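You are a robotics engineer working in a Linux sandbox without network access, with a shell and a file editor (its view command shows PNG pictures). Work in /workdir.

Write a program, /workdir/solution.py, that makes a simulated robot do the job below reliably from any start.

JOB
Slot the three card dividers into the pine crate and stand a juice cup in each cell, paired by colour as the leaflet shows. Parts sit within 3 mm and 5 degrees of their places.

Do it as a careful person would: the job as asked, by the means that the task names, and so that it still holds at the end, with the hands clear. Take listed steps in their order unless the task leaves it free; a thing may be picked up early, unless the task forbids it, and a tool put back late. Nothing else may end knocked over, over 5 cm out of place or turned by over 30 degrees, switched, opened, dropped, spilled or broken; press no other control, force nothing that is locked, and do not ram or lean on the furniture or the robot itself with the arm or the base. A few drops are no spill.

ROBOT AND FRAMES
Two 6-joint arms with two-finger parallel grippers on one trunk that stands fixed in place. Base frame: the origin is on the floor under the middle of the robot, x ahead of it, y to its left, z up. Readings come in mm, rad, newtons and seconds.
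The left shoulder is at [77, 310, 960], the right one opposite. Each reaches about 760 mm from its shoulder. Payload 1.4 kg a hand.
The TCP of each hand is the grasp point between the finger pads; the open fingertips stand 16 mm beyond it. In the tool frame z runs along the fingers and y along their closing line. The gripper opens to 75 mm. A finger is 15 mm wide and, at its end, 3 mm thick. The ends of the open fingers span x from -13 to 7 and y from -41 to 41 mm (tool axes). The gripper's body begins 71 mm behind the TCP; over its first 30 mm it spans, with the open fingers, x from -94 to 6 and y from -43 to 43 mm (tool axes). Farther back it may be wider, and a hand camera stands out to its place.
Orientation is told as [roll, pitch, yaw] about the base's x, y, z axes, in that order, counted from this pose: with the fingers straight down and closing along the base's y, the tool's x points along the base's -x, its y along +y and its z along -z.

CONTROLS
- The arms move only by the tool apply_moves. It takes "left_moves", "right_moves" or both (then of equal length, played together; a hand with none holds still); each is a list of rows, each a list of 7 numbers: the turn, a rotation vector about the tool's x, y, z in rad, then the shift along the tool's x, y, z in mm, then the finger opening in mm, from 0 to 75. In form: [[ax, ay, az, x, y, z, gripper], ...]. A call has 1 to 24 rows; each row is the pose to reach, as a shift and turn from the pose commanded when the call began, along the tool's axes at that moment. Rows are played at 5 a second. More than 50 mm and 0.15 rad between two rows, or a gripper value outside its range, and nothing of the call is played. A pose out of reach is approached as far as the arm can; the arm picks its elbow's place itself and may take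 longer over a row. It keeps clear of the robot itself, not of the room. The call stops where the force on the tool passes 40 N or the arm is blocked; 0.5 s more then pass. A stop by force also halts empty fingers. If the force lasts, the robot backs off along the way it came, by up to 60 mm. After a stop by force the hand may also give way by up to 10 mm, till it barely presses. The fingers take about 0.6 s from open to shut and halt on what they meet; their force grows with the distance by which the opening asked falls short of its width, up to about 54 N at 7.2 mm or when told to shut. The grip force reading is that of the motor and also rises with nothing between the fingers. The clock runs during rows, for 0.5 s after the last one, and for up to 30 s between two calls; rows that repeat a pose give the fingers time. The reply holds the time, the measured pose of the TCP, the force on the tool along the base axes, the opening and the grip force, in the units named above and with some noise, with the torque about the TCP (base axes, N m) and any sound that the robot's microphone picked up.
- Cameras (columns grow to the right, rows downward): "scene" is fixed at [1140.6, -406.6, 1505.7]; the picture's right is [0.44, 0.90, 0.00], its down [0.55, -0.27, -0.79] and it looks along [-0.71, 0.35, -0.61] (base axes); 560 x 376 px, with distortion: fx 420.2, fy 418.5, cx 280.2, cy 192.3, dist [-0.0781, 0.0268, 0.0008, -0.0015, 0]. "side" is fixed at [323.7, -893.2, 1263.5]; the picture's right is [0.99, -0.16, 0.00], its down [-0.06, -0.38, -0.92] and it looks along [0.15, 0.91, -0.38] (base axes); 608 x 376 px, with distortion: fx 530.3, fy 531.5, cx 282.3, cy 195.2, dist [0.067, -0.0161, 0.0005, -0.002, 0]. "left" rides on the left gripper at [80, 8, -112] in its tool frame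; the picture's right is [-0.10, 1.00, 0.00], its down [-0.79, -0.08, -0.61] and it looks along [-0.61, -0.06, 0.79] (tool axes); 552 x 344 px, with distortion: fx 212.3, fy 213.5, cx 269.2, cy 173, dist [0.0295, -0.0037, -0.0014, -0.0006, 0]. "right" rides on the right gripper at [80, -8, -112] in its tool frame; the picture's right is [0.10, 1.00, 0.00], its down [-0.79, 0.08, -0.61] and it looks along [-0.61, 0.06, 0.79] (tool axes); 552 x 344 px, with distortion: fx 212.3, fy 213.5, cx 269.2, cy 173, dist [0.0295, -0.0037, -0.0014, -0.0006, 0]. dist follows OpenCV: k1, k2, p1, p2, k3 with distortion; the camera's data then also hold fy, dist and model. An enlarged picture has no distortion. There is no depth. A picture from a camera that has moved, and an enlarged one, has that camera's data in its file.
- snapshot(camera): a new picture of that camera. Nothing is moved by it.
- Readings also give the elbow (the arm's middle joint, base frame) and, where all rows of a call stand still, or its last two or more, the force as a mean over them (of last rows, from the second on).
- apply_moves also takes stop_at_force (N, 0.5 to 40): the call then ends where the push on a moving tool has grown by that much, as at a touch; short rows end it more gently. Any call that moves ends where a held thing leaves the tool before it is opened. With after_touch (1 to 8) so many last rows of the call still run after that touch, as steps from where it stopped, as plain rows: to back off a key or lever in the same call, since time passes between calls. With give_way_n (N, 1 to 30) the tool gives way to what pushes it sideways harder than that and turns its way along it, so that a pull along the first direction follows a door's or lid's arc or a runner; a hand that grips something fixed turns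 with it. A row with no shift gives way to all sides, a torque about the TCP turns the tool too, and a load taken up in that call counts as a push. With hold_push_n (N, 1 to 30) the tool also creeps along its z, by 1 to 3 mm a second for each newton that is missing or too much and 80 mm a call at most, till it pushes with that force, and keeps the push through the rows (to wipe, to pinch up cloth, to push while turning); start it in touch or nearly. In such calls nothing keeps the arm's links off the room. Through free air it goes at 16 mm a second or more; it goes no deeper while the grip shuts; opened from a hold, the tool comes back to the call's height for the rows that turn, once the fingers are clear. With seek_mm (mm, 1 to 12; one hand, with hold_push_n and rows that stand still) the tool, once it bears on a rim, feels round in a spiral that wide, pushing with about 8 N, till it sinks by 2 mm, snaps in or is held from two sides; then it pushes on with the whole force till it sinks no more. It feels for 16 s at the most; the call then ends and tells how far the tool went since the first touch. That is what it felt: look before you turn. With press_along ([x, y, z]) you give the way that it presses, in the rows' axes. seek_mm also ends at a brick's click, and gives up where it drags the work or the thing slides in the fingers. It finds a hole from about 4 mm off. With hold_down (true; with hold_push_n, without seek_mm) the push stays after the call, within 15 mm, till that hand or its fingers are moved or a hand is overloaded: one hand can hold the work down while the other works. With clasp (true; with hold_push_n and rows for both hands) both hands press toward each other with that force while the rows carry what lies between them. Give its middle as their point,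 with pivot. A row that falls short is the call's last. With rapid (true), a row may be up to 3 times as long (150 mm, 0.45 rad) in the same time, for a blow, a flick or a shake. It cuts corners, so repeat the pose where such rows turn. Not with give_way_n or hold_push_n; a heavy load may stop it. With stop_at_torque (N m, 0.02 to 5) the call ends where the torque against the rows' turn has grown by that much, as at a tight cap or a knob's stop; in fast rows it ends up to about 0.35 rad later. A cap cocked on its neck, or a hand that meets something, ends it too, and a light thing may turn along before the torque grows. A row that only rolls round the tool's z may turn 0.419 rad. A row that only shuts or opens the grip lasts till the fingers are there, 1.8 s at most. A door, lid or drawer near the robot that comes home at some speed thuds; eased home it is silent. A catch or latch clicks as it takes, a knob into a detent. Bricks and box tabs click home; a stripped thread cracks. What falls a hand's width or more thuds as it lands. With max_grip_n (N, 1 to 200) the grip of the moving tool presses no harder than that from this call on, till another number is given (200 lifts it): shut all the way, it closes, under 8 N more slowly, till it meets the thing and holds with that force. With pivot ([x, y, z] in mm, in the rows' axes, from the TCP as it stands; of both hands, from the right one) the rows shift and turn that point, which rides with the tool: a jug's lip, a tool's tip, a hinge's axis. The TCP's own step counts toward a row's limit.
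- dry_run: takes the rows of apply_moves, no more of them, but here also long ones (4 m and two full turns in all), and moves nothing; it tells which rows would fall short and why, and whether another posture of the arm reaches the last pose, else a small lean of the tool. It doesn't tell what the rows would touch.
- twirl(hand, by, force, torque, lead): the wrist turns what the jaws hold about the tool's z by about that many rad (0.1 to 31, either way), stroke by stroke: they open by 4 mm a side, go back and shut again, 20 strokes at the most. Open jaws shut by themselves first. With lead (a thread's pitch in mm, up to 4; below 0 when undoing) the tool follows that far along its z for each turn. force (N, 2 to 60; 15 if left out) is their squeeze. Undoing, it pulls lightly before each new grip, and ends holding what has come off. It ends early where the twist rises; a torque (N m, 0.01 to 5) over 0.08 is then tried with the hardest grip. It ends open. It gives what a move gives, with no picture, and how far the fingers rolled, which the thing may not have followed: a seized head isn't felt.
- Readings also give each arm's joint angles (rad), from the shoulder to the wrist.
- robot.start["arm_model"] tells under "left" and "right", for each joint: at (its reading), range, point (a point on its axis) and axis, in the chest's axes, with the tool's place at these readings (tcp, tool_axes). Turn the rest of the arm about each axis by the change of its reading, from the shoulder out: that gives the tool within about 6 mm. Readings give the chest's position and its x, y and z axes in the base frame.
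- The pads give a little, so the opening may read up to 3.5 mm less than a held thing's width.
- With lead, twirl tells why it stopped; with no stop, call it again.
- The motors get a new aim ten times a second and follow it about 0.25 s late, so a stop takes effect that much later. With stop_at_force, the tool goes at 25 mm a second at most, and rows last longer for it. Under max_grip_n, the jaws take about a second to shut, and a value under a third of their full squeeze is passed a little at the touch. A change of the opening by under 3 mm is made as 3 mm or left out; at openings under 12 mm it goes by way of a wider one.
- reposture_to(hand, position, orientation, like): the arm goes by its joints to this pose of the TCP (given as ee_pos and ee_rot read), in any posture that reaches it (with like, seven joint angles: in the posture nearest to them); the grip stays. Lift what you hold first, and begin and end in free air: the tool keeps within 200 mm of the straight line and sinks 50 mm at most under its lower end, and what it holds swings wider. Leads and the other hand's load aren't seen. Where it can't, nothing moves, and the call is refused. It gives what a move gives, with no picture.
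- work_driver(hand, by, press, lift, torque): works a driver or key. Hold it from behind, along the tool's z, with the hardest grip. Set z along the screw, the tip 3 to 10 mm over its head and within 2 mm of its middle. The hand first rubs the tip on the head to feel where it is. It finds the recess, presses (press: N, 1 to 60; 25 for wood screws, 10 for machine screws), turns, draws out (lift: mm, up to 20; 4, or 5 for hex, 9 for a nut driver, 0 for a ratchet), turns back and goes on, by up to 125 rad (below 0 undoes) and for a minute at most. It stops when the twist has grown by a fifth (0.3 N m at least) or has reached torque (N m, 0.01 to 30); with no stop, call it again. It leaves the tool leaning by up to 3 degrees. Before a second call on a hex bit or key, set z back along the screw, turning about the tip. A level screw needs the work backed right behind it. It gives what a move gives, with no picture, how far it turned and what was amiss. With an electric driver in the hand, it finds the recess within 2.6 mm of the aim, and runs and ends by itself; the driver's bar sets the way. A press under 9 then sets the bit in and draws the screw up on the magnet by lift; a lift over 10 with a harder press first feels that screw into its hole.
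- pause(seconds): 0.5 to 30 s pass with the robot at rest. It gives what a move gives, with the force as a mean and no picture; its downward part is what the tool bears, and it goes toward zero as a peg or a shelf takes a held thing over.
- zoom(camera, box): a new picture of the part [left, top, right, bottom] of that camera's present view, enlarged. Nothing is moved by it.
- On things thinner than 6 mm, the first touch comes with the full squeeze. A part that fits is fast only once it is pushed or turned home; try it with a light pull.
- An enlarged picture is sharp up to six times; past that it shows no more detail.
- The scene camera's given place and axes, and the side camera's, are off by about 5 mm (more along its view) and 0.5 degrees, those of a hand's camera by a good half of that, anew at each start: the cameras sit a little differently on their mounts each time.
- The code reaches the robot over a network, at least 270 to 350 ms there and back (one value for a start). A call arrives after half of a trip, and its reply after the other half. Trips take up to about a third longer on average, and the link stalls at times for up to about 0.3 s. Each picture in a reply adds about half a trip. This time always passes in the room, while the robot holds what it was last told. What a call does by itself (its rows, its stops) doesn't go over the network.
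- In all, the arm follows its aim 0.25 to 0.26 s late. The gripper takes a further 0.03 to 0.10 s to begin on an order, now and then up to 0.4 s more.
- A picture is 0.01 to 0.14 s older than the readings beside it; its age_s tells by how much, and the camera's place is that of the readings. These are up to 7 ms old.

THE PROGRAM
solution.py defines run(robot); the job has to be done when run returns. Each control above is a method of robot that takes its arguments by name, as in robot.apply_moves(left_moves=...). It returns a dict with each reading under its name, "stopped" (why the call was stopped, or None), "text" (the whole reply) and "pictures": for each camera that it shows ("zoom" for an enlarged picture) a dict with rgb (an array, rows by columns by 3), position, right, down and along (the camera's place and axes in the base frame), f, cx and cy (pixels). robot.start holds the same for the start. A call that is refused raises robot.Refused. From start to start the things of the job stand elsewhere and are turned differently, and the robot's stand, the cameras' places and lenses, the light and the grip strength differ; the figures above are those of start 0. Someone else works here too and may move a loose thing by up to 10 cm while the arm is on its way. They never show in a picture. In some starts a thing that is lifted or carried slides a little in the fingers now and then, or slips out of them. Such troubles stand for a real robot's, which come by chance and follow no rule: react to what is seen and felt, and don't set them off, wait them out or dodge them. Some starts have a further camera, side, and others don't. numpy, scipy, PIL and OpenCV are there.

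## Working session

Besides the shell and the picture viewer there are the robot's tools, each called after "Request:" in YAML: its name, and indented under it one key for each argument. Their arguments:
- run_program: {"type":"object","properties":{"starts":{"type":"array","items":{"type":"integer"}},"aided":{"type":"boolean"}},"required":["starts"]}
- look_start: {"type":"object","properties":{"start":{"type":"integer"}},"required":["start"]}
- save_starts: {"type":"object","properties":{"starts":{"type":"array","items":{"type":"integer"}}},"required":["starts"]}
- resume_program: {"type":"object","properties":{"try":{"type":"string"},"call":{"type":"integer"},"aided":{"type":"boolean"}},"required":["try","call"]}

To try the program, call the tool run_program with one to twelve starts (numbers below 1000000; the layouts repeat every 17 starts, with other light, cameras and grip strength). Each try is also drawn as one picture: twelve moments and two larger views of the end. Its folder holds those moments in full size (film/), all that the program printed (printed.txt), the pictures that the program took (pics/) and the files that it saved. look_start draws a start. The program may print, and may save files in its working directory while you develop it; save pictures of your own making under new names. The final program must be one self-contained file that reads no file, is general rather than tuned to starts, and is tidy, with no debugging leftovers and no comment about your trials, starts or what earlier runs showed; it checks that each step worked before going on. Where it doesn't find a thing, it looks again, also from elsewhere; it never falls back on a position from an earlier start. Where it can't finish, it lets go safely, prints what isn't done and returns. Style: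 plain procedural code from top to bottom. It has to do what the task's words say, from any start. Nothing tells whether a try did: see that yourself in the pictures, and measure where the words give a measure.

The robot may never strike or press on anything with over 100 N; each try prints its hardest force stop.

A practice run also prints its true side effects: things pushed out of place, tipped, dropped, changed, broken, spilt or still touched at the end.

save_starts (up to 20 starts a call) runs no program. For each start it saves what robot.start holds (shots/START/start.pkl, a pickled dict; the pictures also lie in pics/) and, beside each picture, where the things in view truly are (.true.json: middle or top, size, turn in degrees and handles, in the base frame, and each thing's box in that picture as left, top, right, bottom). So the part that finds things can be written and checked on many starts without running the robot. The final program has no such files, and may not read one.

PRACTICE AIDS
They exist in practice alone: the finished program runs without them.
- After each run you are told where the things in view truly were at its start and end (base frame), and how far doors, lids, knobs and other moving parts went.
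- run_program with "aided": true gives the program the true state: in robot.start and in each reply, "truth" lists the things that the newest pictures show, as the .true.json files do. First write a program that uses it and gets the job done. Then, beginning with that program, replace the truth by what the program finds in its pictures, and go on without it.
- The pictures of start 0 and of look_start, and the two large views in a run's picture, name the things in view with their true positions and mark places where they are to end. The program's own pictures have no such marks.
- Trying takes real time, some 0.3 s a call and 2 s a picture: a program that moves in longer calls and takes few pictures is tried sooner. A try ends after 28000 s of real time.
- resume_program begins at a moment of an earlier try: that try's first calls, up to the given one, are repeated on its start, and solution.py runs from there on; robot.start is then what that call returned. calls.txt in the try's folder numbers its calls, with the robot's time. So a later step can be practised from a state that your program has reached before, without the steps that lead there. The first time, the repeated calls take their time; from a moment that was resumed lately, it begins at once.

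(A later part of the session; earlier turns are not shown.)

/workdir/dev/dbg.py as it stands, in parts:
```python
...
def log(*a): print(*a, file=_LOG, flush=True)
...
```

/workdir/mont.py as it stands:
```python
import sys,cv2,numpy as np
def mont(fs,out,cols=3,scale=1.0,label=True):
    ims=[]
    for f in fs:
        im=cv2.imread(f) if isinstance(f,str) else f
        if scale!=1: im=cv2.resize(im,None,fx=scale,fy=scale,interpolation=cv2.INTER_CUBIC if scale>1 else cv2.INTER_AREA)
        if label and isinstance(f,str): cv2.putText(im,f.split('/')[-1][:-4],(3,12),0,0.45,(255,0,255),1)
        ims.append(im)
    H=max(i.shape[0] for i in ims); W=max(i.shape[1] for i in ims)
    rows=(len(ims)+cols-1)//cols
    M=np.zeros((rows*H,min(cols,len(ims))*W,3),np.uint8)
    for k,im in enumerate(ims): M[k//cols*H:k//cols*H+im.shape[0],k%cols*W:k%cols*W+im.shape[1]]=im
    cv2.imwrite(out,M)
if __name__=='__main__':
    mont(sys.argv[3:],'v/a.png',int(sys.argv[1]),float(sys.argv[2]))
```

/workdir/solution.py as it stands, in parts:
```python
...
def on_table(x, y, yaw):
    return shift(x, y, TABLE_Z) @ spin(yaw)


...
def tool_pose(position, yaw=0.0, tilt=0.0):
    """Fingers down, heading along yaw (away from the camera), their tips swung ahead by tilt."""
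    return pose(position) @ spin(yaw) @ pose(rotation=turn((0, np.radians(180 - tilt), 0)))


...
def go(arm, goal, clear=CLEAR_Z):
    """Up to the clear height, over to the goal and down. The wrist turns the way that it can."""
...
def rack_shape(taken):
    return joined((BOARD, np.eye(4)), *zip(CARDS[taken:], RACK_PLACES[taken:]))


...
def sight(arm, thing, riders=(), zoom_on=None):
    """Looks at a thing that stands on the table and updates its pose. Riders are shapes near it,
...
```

```bash
cd /workdir && for s in 3 8; do echo == $s; grep -E '^(stand_cup|adjust|check|  gauge|  inspect|  jaws right 63)' runs/010_start$s/log.txt | awk '/^stand_cup/{f=1} f' | sed 's/grip(.*F/F/' | cut -c1-130; done
```

```text
== 3
stand_cup c325 [('orange', 1)] t=1199
  gauge (70.0,35.6,101.3 r[ -3.1  -0.  134.6]) F[ 2.9  1.6 -0.4] op51.4
  gauge (69.4,33.0,7.5 r[ -0.5  -0.  135.2]) F[-0.5  0.9 -1.8] op51.4
  gauge (67.1,34.8,8.3 r[  0.3  -0.1 135.2]) F[ 2.7  2.1 -2.3] op51.4
  gauge (68.4,35.0,8.1 r[  0.7   0.1 135. ]) F[-2.6 -0.8 -1.9] op51.4
  jaws right 63.0 -> 63.3 c368 grip 0.2 F[-1.6 -0.7 -0.1]
  inspect (68.1,34.9,6.2 r[ -0.1   0.1 135. ])
stand_cup c389 [('teal', 1)] t=1364
  gauge (-71.8,29.3,105.4 r[ -0.9  -0.1 135.6]) F[-2.3 -1.7 -0.6] op50.0
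  gauge (-69.7,34.1,8.2 r[  1.7  -0.9 135.1]) F[ 0.  -1.7 -0.1] op50.0
  gauge (-69.4,35.4,7.5 r[  0.5  -0.4 134.9]) F[-2.7 -3.7 -0.2] op50.0
  jaws right 63.0 -> 63.0 c418 grip 0.1 F[ 0.1  0.4 -0.2]
  inspect (-68.5,33.9,6.3 r[ -0.1   0.4 135. ])
stand_cup c436 [('yellow', 1)] t=1484
  gauge (0.7,37.1,108.4 r[ -1.7   0.5 134.7]) F[-3.5 -2.4 -2.2] op50.0
  gauge (-1.2,35.3,8.3 r[  1.8  -0.5 135.2]) F[-2.7 -2.3 -0.9] op50.0
  gauge (2.2,34.0,7.1 r[ -0.3   0.3 134.7]) F[-1.4 -1.1 -0.4] op50.0
  gauge (0.3,34.1,7.1 r[ -0.3  -0.  134.8]) F[-0.9 -0.2 -1. ] op50.0
  jaws right 63.0 -> 63.0 c477 grip 0.1 F[2.5 2.6 0.1]
  inspect (2.5,32.2,6.0 r[  0.3   0.1 135. ])
adjust_cup c480 [('yellow', 1)] t=1594
  gauge (1.5,33.3,6.4 r[ -0.5   0.2 134.9]) F[ 2.7  2.7 -0.9] op50.0
  gauge (-0.2,35.1,8.3 r[  0.3  -0.2 134.9]) F[ 2.4  2.3 -0.6] op50.0
  jaws right 63.0 -> 63.0 c516 grip 0.0 F[-0.3 -0.2 -0.6]
  inspect (0.2,35.0,6.0 r[ -0.1   0.2 135. ])
stand_cup c542 [('orange', -1)] t=1724
  gauge (70.3,-32.6,105.0 r[  0.8   0.5 136.8]) F[-0.1 -0.5 -2.2] op50.8
  gauge (69.7,-33.8,9.1 r[ -0.8  -0.1 135. ]) F[-0.9 -1.5 -1.3] op50.8
  jaws right 63.0 -> 62.6 c571 grip 0.1 F[ 0.7 -0.4 -0.2]
  inspect (69.8,-33.6,5.8 r[  0.1  -0.1 135. ])
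stand_cup c597 [('teal', -1)] t=1858
  gauge (-72.7,-36.8,105.1 r[ -0.2   0.1 134.1]) F[-0.8 -1.4 -1. ] op51.8
  gauge (-68.2,-34.0,7.3 r[  0.9   0.3 135.2]) F[ 1.2  2.4 -1.3] op51.8
  gauge (-69.2,-32.4,8.8 r[  0.5  -0.2 134.7]) F[ 0.7 -1.4 -1.1] op51.8
  gauge (-69.0,-33.7,7.0 r[  0.2  -0.2 134.9]) F[-0.1  0.2 -0.2] op51.8
  jaws right 63.0 -> 62.6 c639 grip 0.0 F[-1.  -1.  -0.6]
  inspect (-67.6,-35.1,6.2 r[ -0.4   0.1 135. ])
stand_cup c679 [('yellow', -1)] t=2040
  gauge (-1.2,-33.7,105.5 r[ -0.3   2.1 136.5]) F[ 1.4  1.7 -1.5] op51.4
  gauge (1.0,-34.7,9.1 r[ -1.1  -0.6 134.6]) F[ 0.8  1.3 -0.8] op51.4
  jaws right 63.0 -> 62.6 c702 grip 0.1 F[ 0.6  1.1 -0.4]
  inspect (1.6,-36.1,6.4 r[ -1.    0.6 134.9])
adjust_cup c705 [('yellow', -1)] t=2111
  gauge (-3.8,-33.7,7.9 r[  1.3   0.7 135.1]) F[-1.8 -3.4 -0.9] op51.4
  gauge (0.3,-34.4,7.5 r[ -0.1   0.1 135.1]) F[-1.1 -2.7 -1.4] op51.4
  jaws right 63.0 -> 63.3 c739 grip 0.1 F[ 1.8  2.9 -1.2]
  inspect (2.1,-34.8,6.5 r[  0.3   0.3 135. ])
adjust_cup c742 [('yellow', -1)] t=2191
  gauge (1.7,-35.3,7.7 r[ -0.7   0.7 134.9]) F[-1.8 -2.2 -1.3] op51.4
  gauge (-0.1,-35.4,7.0 r[  0.1   0.1 135.3]) F[-1.  -0.3 -1.8] op51.4
  jaws right 63.0 -> 62.6 c772 grip 0.2 F[ 1.1  1.5 -1.2]
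  inspect (-0.6,-34.9,6.6 r[ -0.1   0.1 135. ])
check_cups c775 [] t=2263
  inspect (68.1,34.3,6.7 r[ -0.2   0.2 135. ])
  inspect (-68.0,33.9,6.6 r[ -0.1   0.6 135. ])
  inspect (0.2,34.8,6.9 r[ -0.4   0.4 135. ])
  inspect (69.5,-32.3,7.3 r[  0.8  -1.3 135. ])
  inspect (-67.3,-35.4,6.6 r[ -0.4   0.2 135. ])
  inspect (-0.9,-35.5,7.2 r[ -0.    0.2 135. ])
adjust_cup c781 [('orange', -1)] t=2275
  gauge (71.4,-38.6,7.6 r[ -0.9   2.2 134.8]) F[ 2.7  1.9 -0.7] op50.8
  gauge (68.6,-34.7,8.7 r[ -0.    0.2 134.8]) F[-0.2 -0.7 -0.7] op50.8
  jaws right 63.0 -> 62.6 c820 grip 0.1 F[ 1.2  1.5 -1.3]
  inspect (67.2,-33.9,7.0 r[ -0.4   0.2 135. ])
check_cups c823 [] t=2359
  inspect (68.5,33.9,7.2 r[ -0.2   0.2 135. ])
  inspect (-67.9,33.5,6.8 r[ -0.3   0.6 135. ])
  inspect (0.2,34.5,7.3 r[ -0.5   0.4 135. ])
  inspect (-67.6,-35.9,6.9 r[ -0.8   0.3 135. ])
  inspect (-1.1,-35.5,7.4 r[ -0.    0.2 135. ])
  inspect (67.1,-34.5,7.3 r[ -0.1   0.4 135. ])
== 8
stand_cup c269 [('orange', 1)] t=980
  gauge (79.6,38.3,101.1 r[ -1.7   0.2 135.3]) F[1.1 1.  0.5] op50.8
  gauge (69.0,33.4,7.2 r[ -0.8  -0.1 135.2]) F[ 4.   1.7 -0.9] op50.8
  gauge (69.4,33.9,7.1 r[ -0.5  -0.4 135.1]) F[ 1.6  1.5 -0.8] op50.8
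  jaws right 63.0 -> 62.6 c299 grip 0.0 F[-0.9  0.1 -1. ]
  inspect (70.1,33.3,6.0 r[  0.    0.2 135. ])
stand_cup c318 [('teal', 1)] t=1117
  gauge (-66.7,40.9,102.8 r[ -1.5  -0.6 134.4]) F[ 0.8  1.5 -0.2] op50.0
  gauge (-68.9,33.1,8.2 r[  0.5  -0.1 135.2]) F[-1.5 -1.2 -0.1] op50.0
  gauge (-67.1,32.4,6.7 r[ -0.5   0.3 134.8]) F[-2.  -2.3  0.1] op50.0
  gauge (-68.9,34.1,6.6 r[  0.1   0.1 134.9]) F[1.1 2.1 3.2] op50.0
  jaws right 63.0 -> 63.4 c356 grip 0.1 F[-0.5  0.1  0. ]
  inspect (-68.0,33.2,6.5 r[ -0.3  -0.1 135. ])
stand_cup c374 [('teal', -1)] t=1275
  gauge (-70.9,-31.8,102.6 r[ -0.3  -1.  135.3]) F[-1.2 -2.7 -1.9] op51.1
  gauge (-68.2,-35.3,7.1 r[ -1.    0.6 135.3]) F[-1.6 -2.3  2.1] op50.8
  gauge (-66.8,-32.3,8.9 r[ -0.7  -0.3 134.8]) F[-0.1 -0.8 -0.9] op50.4
  gauge (-71.0,-35.4,7.3 r[  0.3   0.1 135.2]) F[-0.2  0.1 -0.4] op50.0
  gauge (-70.6,-35.8,7.1 r[  0.3   0.3 135.2]) F[-0.3  0.7 -1. ] op50.0
  gauge (-68.5,-35.7,6.9 r[ -0.2   0.2 135.1]) F[ 0.4 -1.4  0.9] op50.0
  jaws right 63.0 -> 63.4 c438 grip 0.1 F[0.8 1.8 0.2]
  inspect (-67.2,-36.2,6.5 r[ -0.    0.1 135. ])
adjust_cup c441 [('teal', -1)] t=1446
  gauge (-70.0,-33.6,7.6 r[  0.6   1.1 135. ]) F[0.9 0.  0. ] op50.0
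  gauge (-68.3,-33.6,6.3 r[  0.1   0.3 135. ]) F[1.1 1.6 0.7] op50.0
  gauge (-68.8,-34.3,7.3 r[ -0.1   0.1 134.9]) F[-0.2 -2.1 -0.3] op50.0
  jaws right 63.0 -> 63.4 c477 grip 0.0 F[-2.2 -4.   0.3]
  inspect (-68.0,-34.9,6.6 r[ -0.   0. 135.])
stand_cup c495 [('yellow', 1)] t=1570
  gauge (5.2,31.2,100.1 r[ -0.9  -0.1 134.6]) F[ 1.   1.7 -0.5] op50.0
  gauge (-0.7,34.7,8.4 r[  0.1   0.3 135.5]) F[-1.1 -0.5  0.8] op50.0
  jaws right 63.0 -> 63.0 c517 grip 0.1 F[-1.5 -2.   0.6]
  inspect (0.2,34.1,6.5 r[  0.1   0.3 135. ])
stand_cup c536 [('orange', -1)] t=1680
  gauge (66.5,-34.8,105.5 r[ -0.8  -1.3 135.5]) F[ 0.9 -0.8  0.2] op50.4
  gauge (71.2,-35.1,7.6 r[ -1.1   0.1 135.2]) F[ 1.4  0.6 -1.5] op50.4
  gauge (70.9,-34.7,7.1 r[ -0.3  -0.2 135.1]) F[ 1.6  0.6 -2.2] op50.4
  gauge (70.1,-34.1,7.8 r[ -0.3  -0.1 135. ]) F[-0.6 -1.1 -1.7] op50.4
  jaws right 63.0 -> 63.4 c572 grip 0.1 F[ 0.   0.8 -0.8]
  inspect (68.9,-33.5,6.5 r[ -0.   -0.1 135. ])
stand_cup c605 [('yellow', -1)] t=1859
  gauge (0.2,-30.7,104.3 r[ -0.9  -1.9 135.8]) F[-1.9 -2.4 -1.5] op51.5
  gauge (0.9,-32.1,7.2 r[  0.8  -0.8 134.9]) F[ 1.3  0.8 -1.7] op51.5
  gauge (1.3,-33.0,7.6 r[ -0.   -0.3 134.8]) F[-1.4 -3.1 -1.1] op51.5
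  gauge (-0.2,-34.4,7.4 r[  0.1  -0.1 135.1]) F[-1.9 -1.8 -1.4] op51.5
  jaws right 63.0 -> 63.4 c644 grip 0.1 F[-0.2 -1.7 -0.7]
  inspect (1.8,-35.2,6.2 r[  0.2   0.1 135. ])
adjust_cup c647 [('yellow', -1)] t=1967
  gauge (-1.4,-32.8,8.2 r[  1.6   1.6 135.1]) F[-1.7 -1.7  0.5] op51.5
  gauge (0.6,-33.4,6.9 r[  0.5   0.2 135. ]) F[-1.5 -1.9 -1. ] op51.5
  gauge (1.0,-35.0,7.0 r[ -0.3  -0.  135. ]) F[-2.9 -2.3  0. ] op51.5
  jaws right 63.0 -> 63.4 c678 grip 0.1 F[1.5 0.4 1.2]
  inspect (2.3,-35.8,6.2 r[  0.4   0.3 135. ])
adjust_cup c681 [('yellow', -1)] t=2031
  gauge (-0.4,-33.4,7.2 r[  1.2   0.1 135.1]) F[-1.7 -2.1 -1. ] op51.5
  gauge (0.4,-34.5,6.2 r[  0.1   0.4 135. ]) F[-1.8 -1.9 -1.3] op51.5
  jaws right 63.0 -> 63.4 c715 grip 0.2 F[-1.3 -2.3 -0.1]
  inspect (1.7,-35.4,6.3 r[  0.2   0.4 135. ])
check_cups c718 [] t=2101
  inspect (69.9,33.2,6.5 r[ -0.1   0.2 135. ])
  inspect (-67.4,33.1,6.6 r[ -0.3   0.2 135. ])
  inspect (-67.3,-35.1,6.5 r[ -0.2   0.3 135. ])
  inspect (-0.1,33.7,6.7 r[ -0.1   0.4 135. ])
  inspect (69.3,-33.5,6.8 r[ -0.1  -0.  135. ])
  inspect (2.0,-35.6,6.6 r[  0.    0.4 135. ])
adjust_cup c724 [('yellow', -1)] t=2114
  gauge (0.3,-33.3,6.8 r[  0.   -0.  135.1]) F[-2.1 -2.1 -0.7] op51.1
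  gauge (0.8,-34.2,7.5 r[ -0.3   0.3 134.9]) F[ 0.4  1.  -0.7] op51.1
  jaws right 63.0 -> 63.4 c757 grip 0.0 F[ 1.2  1.5 -1.3]
  inspect (0.6,-34.3,6.4 r[ -0.1   0.3 135. ])
check_cups c760 [] t=2188
  inspect (70.2,33.1,6.8 r[ -0.2   0.2 135. ])
  inspect (-67.3,32.9,6.6 r[ -0.4   0.2 135. ])
  inspect (-66.8,-35.1,6.5 r[ -0.6   0.2 135. ])
  inspect (-0.1,33.6,6.7 r[ -0.2   0.6 135. ])
  inspect (69.3,-33.6,6.8 r[ -0.1  -0.  135. ])
  inspect (0.6,-34.3,6.7 r[ -0.3   0.3 135. ])
adjust_cup c766 [('teal', 1)] t=2200
  gauge (-71.4,36.8,8.5 r[  1.   -0.6 135.2]) F[ 0.1  0.  -0.5] op50.4
  gauge (-68.7,34.0,7.3 r[  0.   -0.1 135.2]) F[ 0.9  0.2 -0.6] op50.4
  jaws right 63.0 -> 63.4 c804 grip 0.1 F[-1.4 -2.8 -0.6]
  inspect (-67.8,32.7,6.7 r[  0.1   0.  135. ])
adjust_cup c807 [('teal', -1)] t=2282
  gauge (-70.8,-34.3,8.0 r[  1.3   1.4 135.1]) F[-2.3 -1.8 -0.4] op50.0
  gauge (-70.3,-34.8,7.1 r[  0.3   0.3 135. ]) F[1.7 1.7 3.5] op50.0
  gauge (-69.0,-34.3,7.3 r[  0.2  -0.2 135. ]) F[1.9 2.4 4. ] op50.0
  jaws right 63.0 -> 63.4 c846 grip 0.0 F[-0.3 -0.5  0.4]
  inspect (-68.5,-34.6,6.6 r[  0.5   0.5 135. ])
check_cups c849 [] t=2382
  inspect (70.4,32.9,7.0 r[ -0.2   0.3 135. ])
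  inspect (0.0,33.4,6.7 r[ -0.2   0.6 135. ])
  inspect (69.5,-33.6,6.9 r[ -0.2  -0.  135. ])
  inspect (0.9,-34.3,6.7 r[ -0.4   0.2 135. ])
  inspect (-67.5,33.5,6.5 r[  0.2   0.1 135. ])
  inspect (-68.3,-34.5,6.5 r[  0.7   0.6 135. ])
```

```bash
cd /workdir && cat > dev/s_rel.py <<'EOF'
import re,glob,sys,numpy as np
np.set_printoptions(suppress=True,precision=1,linewidth=200)
A=[]
for d in sorted(glob.glob(f'runs/{sys.argv[1]}_*'),key=lambda s:int(s.split('start')[1])):
    g=None;rel=False;out=[]
    for l in open(d+'/log.txt'):
        m=re.match(r'  gauge \((.*?),(.*?),(.*?) r\[(.*?)\]\)',l)
        if m: g=np.array([float(x) for x in m.groups()[:3]]+[float(x) for x in m.group(4).split()])
        if l.startswith('  jaws right 63'): rel=True
        m=re.match(r'  inspect \((.*?),(.*?),(.*?) r',l)
        if m and rel:
            p=np.array([float(x) for x in m.groups()]); dd=p[:2]-g[:2]; h=np.array([-.707,.707]); s=np.array([-.707,-.707])
            out.append([dd@h,dd@s,g[2]]); rel=False
    if out: out=np.array(out); A.append(out); print(d[5:],'along',out[:,0],'across',out[:,1])
A=np.concatenate(A); print(A.mean(0),A.std(0),np.corrcoef(A.T)*10)
EOF
python3 dev/s_rel.py 010
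```

```text
010_start2 along [-0.5 -0.1  0.3  0.1 -0.4  0.4] across [ 0.8 -0.7  0.1  0.1 -0.4 -0.4]
010_start3 along [ 0.1 -1.7 -2.9 -0.4  0.1 -2.  -1.4 -1.6  0.7  1.6] across [ 0.3  0.4 -0.2 -0.2 -0.2 -0.   0.6 -1.   0.   0.4]
010_start5 along [-0.1  0.  -0.1 -1.1 -0.3  1.1] across [-0.6  0.1  0.1  0.2 -0.1  0.1]
010_start6 along [-1.  -1.1 -1.6 -0.6 -0.1  0.9] across [ 0.1  0.5 -0.6 -0.5 -0.1  0.4]
010_start7 along [ 0.1 -0.7 -0.6 -0.4  0.2  1.2] across [ 0.1 -0.1  0.2 -0.   0.4  1.2]
010_start8 along [-0.9 -1.3 -1.3 -1.  -1.1  1.3 -2.  -1.5 -1.6  0.1 -1.6 -0.6] across [-0.1 -0.  -0.6 -0.1 -0.2  0.4 -0.8 -0.4 -0.3  0.2  0.3 -0.1]
010_start11 along [-0.4 -0.1 -0.4 -0.3 -0.4  0.7 -0.3] across [ 0.1  0.1  0.3 -0.1 -0.1  0.1 -0.1]
010_start12 along [-1.6 -0.3 -0.1  0.2  0.6  1.1] across [-0.4  0.1  0.  -0.1 -0.1  0.2]
010_start13 along [ 0.1  0.2 -0.3 -0.3  1.6 -0.3] across [-0.   0.2 -0.1 -0.3  0.1  0.1]
010_start14 along [-0.5  1.6  0.2 -0.8 -1.  -0.6  0.1] across [-0.5  0.1 -0.4 -0.3 -0.1 -0.7  0.1]
010_start15 along [-0.1 -0.3 -0.4 -0.5  0.1  1.8] across [ 0.4  0.4 -0.4 -0.1 -0.2  0.1]
[-0.3 -0.   7.5] [0.9 0.4 0.7] [[10.   3.7  1.5]
 [ 3.7 10.   0.6]
 [ 1.5  0.6 10. ]]
```

```bash
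cd /workdir && grep -E '^(insert|lower|take_|withdraw|  gauge|  inspect|    sink|  jaws)' runs/010_start3/log.txt | head -60 | cut -c1-170; echo; grep -E '^(insert|lower|take_|withdraw|  gauge|  inspect|    sink|  jaws)' runs/010_start5/log.txt | sed -n 5,32p | cut -c1-170;  echo; grep -E '^(insert|lower|take_|withdraw|  gauge|  inspect|    sink|  jaws)' runs/010_start12/log.txt | sed -n 5,26p | cut -c1-170
```

```text
    sink c20 True miss[-0.1  0.3 -0.3] F[0.1 0.1 0.8]
  jaws left 0.0 -> 6.6 c23 grip 41.6 F[1.1 0.5 0.4]
  jaws left 32.0 -> 31.8 c25 grip 0.0 F[-2.   0.5  0.1]
take_card c27 [0] t=91
    sink c40 True miss[1.1 0.3 1.8] F[-1.9 -0.2  1.7]
  jaws left 0.0 -> 2.4 c45 grip 19.3 F[-3.1 -2.3  0.3]
insert_card c46 [0] t=147
  gauge (0.7,-1.6,77.7 r[-2.3  0.  -0. ]) grip(16.8,1.7,53.7 r[  -0.4 -164.7   -3.5]) F[ 0.3 -0.2  1.9] op2.4
lower_card c53 [0] t=191
  gauge (0.1,-0.7,54.3 r[0.2 0.1 0.2]) grip(17.0,1.7,54.2 r[  -0.3 -164.4   -3.5]) F[-1.   0.8 -1.2] op2.4
    sink c66 True miss[0.2 2.  4.8] F[-0.6  1.9  3.9]
  gauge (-3.8,0.6,44.1 r[ 0.1 -0.3 -0.2]) grip(16.2,1.6,53.8 r[  -0.2 -165.3   -3.4]) F[-0.6  1.9  3.9] op2.4
withdraw c68 [] t=242
  gauge (-0.1,-1.7,78.8 r[-0.7 -0.8 -0.4]) grip(15.8,1.7,54.2 r[  -0.2 -166.2   -3.4]) F[ 0.4  0.9 -0.2] op2.4
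lower_card c73 [0] t=263
  gauge (-0.3,-1.2,54.5 r[-0.2  0.1  0. ]) grip(15.9,1.7,54.4 r[  -0.3 -166.    -3.4]) F[ 0.4 -0.9 -0.8] op2.4
    sink c85 True miss[0.1 2.1 4.2] F[-1.9  1.3  3.9]
  gauge (4.6,-0.4,43.4 r[ 0.1 -6.  -0.1]) grip(9.5,1.6,55.6 r[   0.  -172.2   -3.4]) F[-1.9  1.3  3.9] op2.4
withdraw c87 [] t=309
  gauge (-5.4,-1.3,78.3 r[-0.7  2.3  0. ]) grip(13.4,1.7,56.2 r[  -0.1 -170.1   -3.3]) F[-0.1 -0.1  0.8] op2.4
lower_card c92 [0] t=334
  gauge (1.9,0.2,57.0 r[-0.1 -1.3 -0.1]) grip(12.0,1.7,55.8 r[  -0.3 -171.4   -3.4]) F[0.2 0.1 0.5] op2.4
  gauge (0.9,0.1,55.7 r[ 0.2 -0.5 -0.3]) grip(11.0,1.7,55.9 r[  -0.3 -172.    -3.4]) F[-1.7  2.7 -0.5] op2.4
    sink c115 True miss[0.2 0.5 0.9] F[-0.1 -0.3  0.9]
  gauge (-3.2,0.2,37.9 r[ 0.3  1.5 -0. ]) grip(12.0,1.7,56.5 r[  -0.  -171.    -3.3]) F[-0.1 -0.3  0.9] op2.4
    sink c125 True miss[ 0.4 -2.  -0.4] F[0.5 0.7 3.6]
  gauge (-3.3,1.0,6.6 r[ 0.   0.5 -0.1]) grip(12.9,1.3,56.6 r[   0.  -170.1   -3.4]) F[0.5 0.7 3.6] op2.4
  jaws left 24.0 -> 23.4 c128 grip 0.0 F[-0.1  1.3  2.2]
  inspect (0.7,0.8,5.9 r[ 0.2 -0.2 -0.1])
take_card c131 [1] t=472
    sink c146 True miss[-0.1 -0.4  1.1] F[-2.6 -1.5  0.9]
  jaws left 0.0 -> 2.4 c148 grip 25.4 F[-0.2  0.2  1.1]
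insert_card c149 [1] t=528
  gauge (35.2,-1.9,95.5 r[ 1.   0.4 89.4]) grip(-19.4,1.1,63.8 r[   0.3 -165.3    0. ]) F[ 0.1 -0.1  0.9] op2.4
lower_card c156 [1] t=572
  gauge (34.4,0.4,70.7 r[-0.2  0.2 89.9]) grip(-19.5,1.0,63.7 r[   0.2 -165.3   -0.1]) F[ 1.6 -4.2 -0.8] op2.4
    sink c167 True miss[-0.9  0.1  2.8] F[ 0.5 -0.5  1.1]
  gauge (34.5,-0.2,56.5 r[-0.3  0.1 90. ]) grip(-19.2,1.0,63.3 r[   0.2 -165.2   -0.2]) F[-2.4  3.1  0.1] op2.4
    sink c184 True miss[ 1.   0.4 -0.2] F[-0.4  0.1  1.6]
  gauge (35.1,0.2,7.3 r[-0.2 -0.1 89.8]) grip(-19.7,0.5,63.8 r[   0.3 -165.2   -0.4]) F[-0.4  0.1  1.6] op2.4
  jaws left 24.0 -> 24.5 c187 grip 0.1 F[0.3 0.  0.4]
  inspect (32.8,1.7,5.5 r[ 0.3 -0.3 89. ])
take_again c190 [] t=719
    sink c201 True miss[ 0.3  1.1 -0.7] F[-1.3  1.5  1.8]
  jaws left 0.0 -> 2.4 c204 grip 20.0 F[-0.5  2.9  1.5]
withdraw c204 [] t=764
  gauge (35.5,-1.2,98.1 r[-0.   0.  90.8]) grip(-18.0,1.6,61.4 r[  -0.4 -164.5    0.2]) F[0.  0.3 0.6] op2.4
lower_card c209 [1] t=797
  gauge (34.3,-0.3,72.3 r[-0.1  0.  89.4]) grip(-18.2,1.4,61.3 r[  -0.2 -164.3    0. ]) F[ 1.7 -1.7  0.3] op2.4
    sink c221 True miss[-1.7  0.1  1.4] F[-0.5  1.2  0.2]
  gauge (34.8,-1.1,56.0 r[-0.4  0.4 90.1]) grip(-18.1,1.2,61.1 r[  -0.2 -164.1   -0.1]) F[-1.1  0.5 -0.1] op2.4
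    sink c239 True miss[ 0.2 -0.3  0.8] F[-1.   0.6  1.1]
  gauge (34.5,0.4,8.5 r[ 0. -0. 90.]) grip(-18.2,1.1,60.9 r[  -0.2 -164.2   -0. ]) F[-1.   0.6  1.1] op2.4
  jaws left 24.0 -> 24.5 c242 grip 0.0 F[-1.7  1.7  0.2]
  inspect (34.5,0.4,6.4 r[-0.1  0.1 90. ])
take_card c245 [2] t=937
    sink c256 True miss[-0.3 -0.3  0.4] F[-0.1  0.3  1.9]
  jaws left 0.0 -> 2.4 c258 grip 25.5 F[-0.9 -0.9  0.9]
insert_card c259 [2] t=978
  gauge (-36.5,-1.0,90.2 r[-3.4  4.8 91. ]) grip(-15.1,2.1,65.3 r[  -0.6 -160.2    0.7]) F[0.5 0.9 1. ] op2.4

    sink c43 True miss[ 0.8 -0.1  2.9] F[-0.3  1.2  0.9]
  jaws left 0.0 -> 2.7 c48 grip 19.4 F[-4.6  0.1  0.3]
  jaws left 32.0 -> 32.7 c50 grip 0.1 F[ 2.  -0.1 -0.9]
    sink c66 True miss[-0.6  0.4  0.2] F[-1.1  0.1  0.2]
  jaws left 0.0 -> 2.3 c71 grip 25.9 F[3.4 0.2 3.3]
insert_card c72 [0] t=252
  gauge (-8.1,6.1,74.6 r[-1.9  1.5  0.9]) grip(19.0,0.2,59.3 r[  -0.4 -164.3   -4.1]) F[-0.5  0.   1.3] op2.3
lower_card c79 [0] t=309
  gauge (0.8,0.0,56.3 r[-0.2  0.5 -0.4]) grip(19.3,0.4,59.5 r[  -0.4 -164.1   -4. ]) F[1.1 0.3 0.8] op2.3
  gauge (-0.4,-0.4,55.7 r[ 0.   0.1 -0. ]) grip(19.5,0.4,59.5 r[  -0.4 -164.1   -4. ]) F[ 1.1 -0.2 -2. ] op2.3
    sink c103 True miss[-0.6  2.1  3.1] F[-1.3  3.8  4.1]
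  gauge (-4.0,1.0,42.1 r[0.3 0.2 0.1]) grip(19.4,0.4,59.3 r[   0.1 -164.3   -3.9]) F[-1.3  3.8  4.1] op2.3
withdraw c105 [] t=404
  gauge (-1.9,-3.1,79.5 r[-0.4  0.3  0.1]) grip(19.1,0.5,59.4 r[  -0.  -164.5   -3.8]) F[-1.   0.9  0.9] op2.3
lower_card c110 [0] t=428
  gauge (0.8,-0.2,57.3 r[-0.1 -0.1 -0.1]) grip(19.3,0.5,59.2 r[   0.  -164.4   -3.8]) F[ 0.2 -0.5  1.2] op2.3
    sink c119 True miss[-1.1  0.7  0.5] F[-0.2  2.4  4.3]
  gauge (-0.8,-0.3,39.1 r[-0.  -0.5 -0.1]) grip(18.7,0.4,59.0 r[   0.2 -164.9   -3.8]) F[-0.2  2.4  4.3] op2.3
    sink c126 False miss[-0.5  1.7 27.3] F[-2.1  5.3 14.3]
  gauge (-4.1,-0.2,42.4 r[ 0.2  1.7 -0. ]) grip(17.5,-0.2,51.2 r[   0.9 -163.7   -3.9]) F[-2.1  5.3 14.3] op2.3
withdraw c128 [] t=499
  gauge (18.3,-2.9,69.4 r[  2.6 -15.7   0.4]) grip(2.6,0.2,67.1 r[  -0.1 -179.6   -0.2]) F[0.2 0.8 1.3] op2.3
  gauge (1.8,-1.5,70.4 r[-0.8 -0.8  1. ]) grip(2.1,0.3,66.7 r[  -0.2 -179.4   -0.1]) F[-3.   4.3 -0.3] op2.3
lower_card c137 [0] t=542
  gauge (-1.6,-0.4,53.8 r[-0.3  0.3 -0.1]) grip(2.2,0.3,66.9 r[  -0.1 -179.4   -0.1]) F[ 0.2 -0.4 -0.7] op2.3
  gauge (-0.4,0.4,56.5 r[ 0.  -0.1 -0.1]) grip(2.2,0.3,66.9 r[  -0.1 -179.5   -0. ]) F[-2.7  2.1 -0.9] op2.3
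    sink c160 True miss[ 0.4 -0.   1.4] F[-0.2  0.4  1. ]
  gauge (-0.0,0.2,39.8 r[-0.  -0.2 -0.2]) grip(2.7,0.3,67.1 r[  -0.1 -179.6   -0. ]) F[-0.2  0.4  1. ] op2.3

    sink c47 True miss[0.2 0.  2. ] F[0.1 0.4 0.9]
  jaws left 0.0 -> 2.7 c53 grip 19.8 F[1.  0.  1.1]
  jaws left 32.0 -> 32.7 c55 grip 0.1 F[ 1.9  0.3 -1.2]
    sink c68 True miss[0.2 0.2 0. ] F[0.5 0.6 0.4]
  jaws left 0.0 -> 2.3 c70 grip 23.4 F[-0.6  1.2  1. ]
insert_card c71 [0] t=232
  gauge (-7.4,-0.6,76.2 r[-2.6  2.4  0.1]) grip(15.3,0.4,49.7 r[  -0.5 -163.7   -4.3]) F[-0.8  1.7  1.3] op2.3
lower_card c78 [0] t=286
  gauge (0.9,-0.3,56.2 r[-0.  -0.1 -0.1]) grip(15.7,0.4,49.5 r[  -0.5 -163.6   -4.3]) F[ 0.9 -1.8  0.3] op2.3
    sink c94 True miss[-0.5  2.2  1. ] F[0.6 2.  4.8]
  gauge (4.1,-0.1,41.5 r[ 2.3 -6.2 -0.1]) grip(9.1,0.3,50.3 r[   0.2 -170.2   -0.7]) F[0.6 2.  4.8] op2.7
withdraw c96 [] t=352
  gauge (-0.2,-1.3,79.0 r[-0.5  0.1  0.1]) grip(9.6,0.4,50.6 r[  -0.1 -170.4   -0.3]) F[0.1 0.1 0.8] op2.3
lower_card c101 [0] t=379
  gauge (-0.1,0.5,56.1 r[ 0.4 -0.2  0.2]) grip(9.1,0.4,50.6 r[  -0.2 -170.5   -0.3]) F[-0.3 -0.6  2.1] op2.3
    sink c110 True miss[ 0.3  0.7 -0.5] F[0.8 0.4 1.4]
  gauge (0.0,0.4,37.2 r[ 0.3 -0.1  0.1]) grip(8.9,0.5,50.5 r[  -0.1 -170.7   -0.3]) F[0.8 0.4 1.4] op2.3
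    sink c120 True miss[-0.1 -0.3 -0.4] F[-0.6  0.7  0.6]
  gauge (0.7,0.8,7.1 r[ 0.6 -0.3  0.1]) grip(8.6,0.4,50.5 r[  -0.2 -171.    -0.2]) F[-0.6  0.7  0.6] op2.3
  jaws left 24.0 -> 24.3 c123 grip 0.0 F[-3.2  3.   2.2]
  inspect (0.2,0.7,6.2 r[ 0.5 -0.1  0.1])
take_card c126 [1] t=470
```

```bash
cd /workdir && grep -n -B8 -A1 'gauge (-4.1,-0.2,42.4' runs/010_start5/log.txt | cut -c1-200; grep -n -B8 -A1 'gauge (-3.3,1.0,6.6' runs/010_start3/log.txt | cut -c1-200; grep -n -B8 -A1 'gauge (-3.8,0.6,44.1' runs/010_start3/log.txt | cut -c1-200
```

```text
101-      f34 c121 m0.53 col0.00 n160 d[ 0.1 -0.5 -0.2][ 0.5 -0.1  0.3]
102-  gauge (-0.8,-0.3,39.1 r[-0.  -0.5 -0.1]) grip(18.7,0.4,59.0 r[   0.2 -164.9   -3.8]) F[-0.2  2.4  4.3] op2.3
103-    sink c126 False miss[-0.5  1.7 27.3] F[-2.1  5.3 14.3]
104-      f35 c127 m0.60 col0.20 n388 d[-0.1 -0.  -0.1][ 0.8 -1.  -0.5]
105-    sight left crate OK (352,-1,740 y-90.8) tool(349,-1,836 h-90 t15) slant[-2.7 -5.1 -0. ] lift6.3
106-      f36 c128 m0.60 col0.22 n316 d[0. 0. 0.][ 0.2  0.3 -0.1]
107-    sight right crate OK (349,-18,740 y-92.0) tool(261,-212,984 h65 t27) slant[-0.9 -1.   0. ] lift4.7
108-      f37 c128 m0.54 col0.00 n166 d[-0.   1.2 -0.4][-0.9 -0.9  7.9]
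109:  gauge (-4.1,-0.2,42.4 r[ 0.2  1.7 -0. ]) grip(17.5,-0.2,51.2 r[   0.9 -163.7   -3.9]) F[-2.1  5.3 14.3] op2.3
110-withdraw c128 [] t=499
106-      f39 c117 m0.53 col0.00 n164 d[ 0.1  1.  -0.2][-0.9  0.  -0.8]
107-  gauge (-3.2,0.2,37.9 r[ 0.3  1.5 -0. ]) grip(12.0,1.7,56.5 r[  -0.  -171.    -3.3]) F[-0.1 -0.3  0.9] op2.4
108-    sink c125 True miss[ 0.4 -2.  -0.4] F[0.5 0.7 3.6]
109-      f40 c126 m0.57 col0.20 n380 d[-0.1  0.1  0.1][ 4.3 -1.2 -0.5]
110-    sight left crate OK (349,-2,740 y-88.6) tool(347,-2,805 h-88 t10) slant[-1.2  1.6 -0. ] lift0.9
111-      f41 c127 m0.56 col0.18 n307 d[-0.1 -0.1  0. ][ 4.2 -1.  -1. ]
112-    sight right crate OK (342,5,740 y-84.2) tool(247,-210,980 h65 t29) slant[ 1.5 -1.3  0. ] lift-0.4
113-      f42 c127 m0.56 col0.00 n144 d[-0.1  0.9 -0. ][-0.9 -0.5 -0.3]
114:  gauge (-3.3,1.0,6.6 r[ 0.   0.5 -0.1]) grip(12.9,1.3,56.6 r[   0.  -170.1   -3.4]) F[0.5 0.7 3.6] op2.4
115-  jaws left 24.0 -> 23.4 c128 grip 0.0 F[-0.1  1.3  2.2]
48-      f15 c62 m0.58 col0.00 n177 d[-0.   0.2  0. ][-0.   0.  -0.5]
49-  gauge (0.1,-0.7,54.3 r[0.2 0.1 0.2]) grip(17.0,1.7,54.2 r[  -0.3 -164.4   -3.5]) F[-1.   0.8 -1.2] op2.4
50-    sink c66 True miss[0.2 2.  4.8] F[-0.6  1.9  3.9]
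51-      f16 c67 m0.56 col0.20 n379 d[-0.2  0.  -0. ][ 1.7 -1.1 -1. ]
52-    sight left crate OK (350,4,740 y-88.4) tool(347,6,840 h-88 t15) slant[-1.3  1.8 -0. ] lift0.6
53-      f17 c68 m0.60 col0.18 n283 d[ 0.  -0.1  0. ][ 1.6  0.2 -0.2]
54-    sight right crate OK (342,10,740 y-84.1) tool(247,-210,980 h65 t29) slant[ 1.4 -1.1  0. ] lift-0.4
55-      f18 c68 m0.52 col0.00 n168 d[ 0.1 -0.8 -0.1][ 0.7 -0.1  0.6]
56:  gauge (-3.8,0.6,44.1 r[ 0.1 -0.3 -0.2]) grip(16.2,1.6,53.8 r[  -0.2 -165.3   -3.4]) F[-0.6  1.9  3.9] op2.4
57-withdraw c68 [] t=242
```

```bash
cd /workdir && python3 - <<'EOF'
from mont import mont
mont(['runs/010_start5/f037.jpg','runs/010_start3/f042.jpg'],'v/a.png',1,1.6)
EOF
```

```text
(no output)
```

View /workdir/v/a.png

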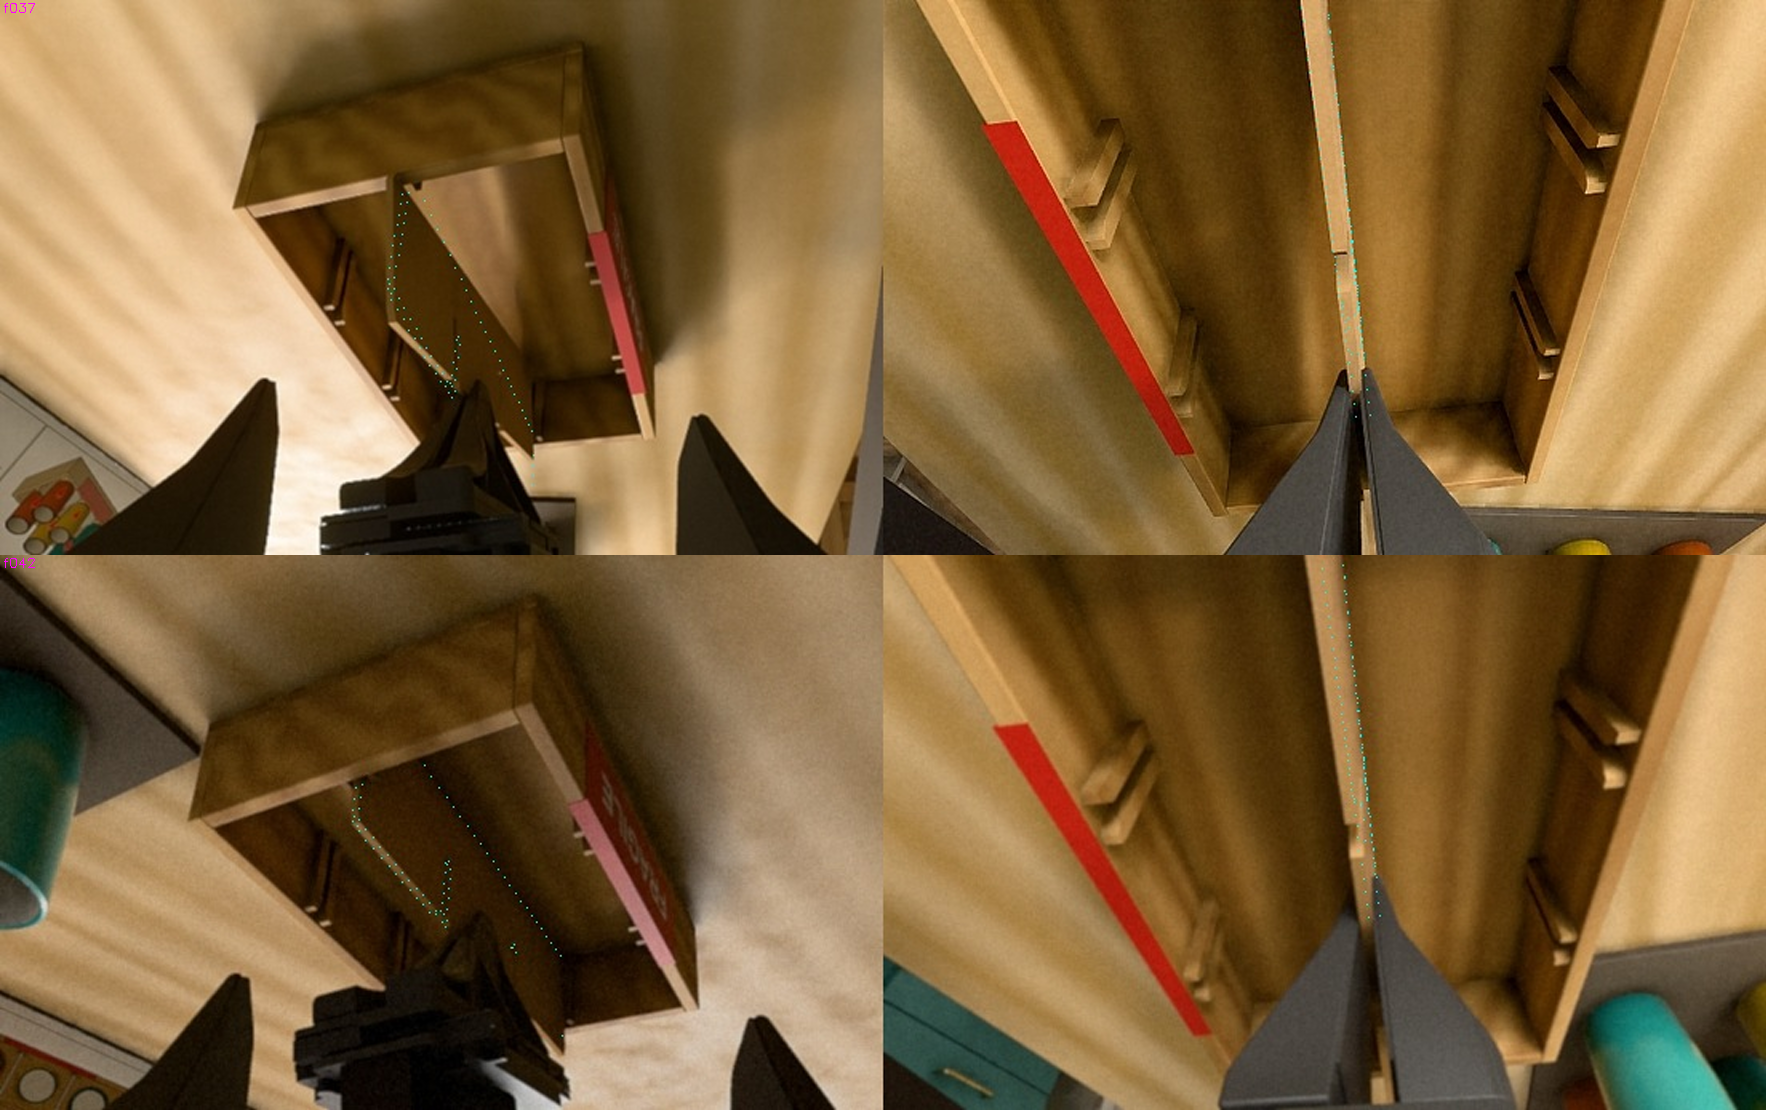

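```bash
cd /workdir && cp -r dev dev_v10 && cat > mk.sh <<'EOF'
#!/bin/sh
# usage: mk.sh experiment  -> solution.py = parts + dbg + dev/x_<experiment>.py
cd /workdir
cat dev/p[1-9]_*.py dev/dbg.py dev/x_$1.py > solution.py
python3 -c "import ast;ast.parse(open('solution.py').read())"
EOF
chmod +x mk.sh
cat > dev/x_look9.py <<'EOF'

def do_job(job):
    global _KEEP
    _KEEP = True
    arm, rack = job["left"], job["rack"]
    rack["body"] = rack_shape(2)
    rack["pose"] = on_table(427, 517, -64)
    arm["jaws"] = 75.0
    for p, h, t in (((400, 500, 930), 26, 10), ((430, 560, 900), -64, 15)):
        go(arm, tool_pose(p, h, t))
        v = sight(arm, rack)
    for th in _TRUTH.get('now', []):
        if 'divider' in str(th): print(th)
EOF
./mk.sh look9
```

```text
(no output)
```

Request:
resume_program:
  try: "010_start9"
  call: 140
  aided: true

```text
start 9: the program ran to its end; ended at 245 s after 8 calls; force stops 0; side effects: none; picture: runs/011_start9/film.png
truly, at the start (base frame, mm): pine cup crate middle [514.0, 232.0, 766.0], turned -74.0 degrees; long divider middle [479.0, 541.0, 777.0], turned -64.0 degrees; short divider middle [371.0, 489.0, 777.0], turned -64.0 degrees; short divider middle [425.0, 515.0, 777.0], turned -64.0 degrees; juice cup middle [586.0, -191.0, 790.0], turned -78.0 degrees; juice cup middle [483.0, -123.0, 790.0], turned -78.0 degrees; juice cup middle [670.0, -172.0, 790.0], turned -78.0 degrees; juice cup middle [567.0, -105.0, 790.0], turned -78.0 degrees; juice cup middle [502.0, -209.0, 790.0], turned -78.0 degrees; juice cup middle [651.0, -86.0, 790.0], turned -78.0 degrees; divider board middle [425.0, 515.0, 751.0], turned -64.0 degrees
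truly, at the end (base frame, mm): pine cup crate middle [351.0, 22.0, 766.0], turned -87.0 degrees; long divider middle [351.0, 21.0, 777.0], turned -87.0 degrees; short divider middle [373.0, 491.0, 777.0], turned -64.0 degrees; short divider middle [462.0, 539.0, 759.0], turned -64.0 degrees; juice cup middle [586.0, -191.0, 790.0], turned -78.0 degrees; juice cup middle [483.0, -124.0, 790.0], turned -78.0 degrees; juice cup middle [670.0, -172.0, 790.0], turned -78.0 degrees; juice cup middle [567.0, -105.0, 790.0], turned -78.0 degrees; juice cup middle [502.0, -210.0, 790.0], turned -78.0 degrees; juice cup middle [651.0, -86.0, 790.0], turned -78.0 degrees; divider board middle [427.0, 517.0, 751.0], turned -64.0 degrees; cup board middle [577.0, -148.0, 743.0], turned -78.0 degrees
{'name': 'long divider', 'centre': [351.0, 21.0, 777.0], 'size': [202.0, 3.0, 62.0], 'yaw': -87.0, 'tilt': 0, 'foot_top_z': [746.0, 808.0]}
{'name': 'short divider', 'centre': [373.0, 491.0, 777.0], 'size': [133.0, 3.0, 62.0], 'yaw': -64.0, 'tilt': 0, 'foot_top_z': [746.0, 808.0]}
{'name': 'short divider', 'centre': [462.0, 539.0, 759.0], 'size': [133.0, 3.0, 62.0], 'yaw': -64.0, 'tilt': 68, 'foot_top_z': [746.0, 772.0]}
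{'name': 'divider board', 'centre': [427.0, 517.0, 751.0], 'size': [210.0, 170.0, 22.0], 'yaw': -64.0, 'tilt': 0, 'foot_top_z': [740.0, 762.0]}
```

```bash
cd /workdir && cat runs/011_start9/log.txt | cut -c1-200; python3 mont.py 2 1.6 runs/011_start9/f00*.jpg
```

```text
      f1 c5 m0.71 col0.27 n264 d[ 1.5 -2.3  0.1][ 5.1 11.4  4. ]
    sight left dividers' board OK (432,522,740 y-63.9) tool(401,499,927 h26 t9) slant[ 2.4  1.3 -0. ] lift-3.1
      f2 c8 m0.66 col0.18 n197 d[-0.3  0.2  0.6][ 0.8 -5.9  0.4]
    sight left dividers' board OK (428,519,740 y-63.4) tool(430,560,899 h-64 t15) slant[2.2 1.  0. ] lift-3.5
end t=326 calls 8 fits 2
```

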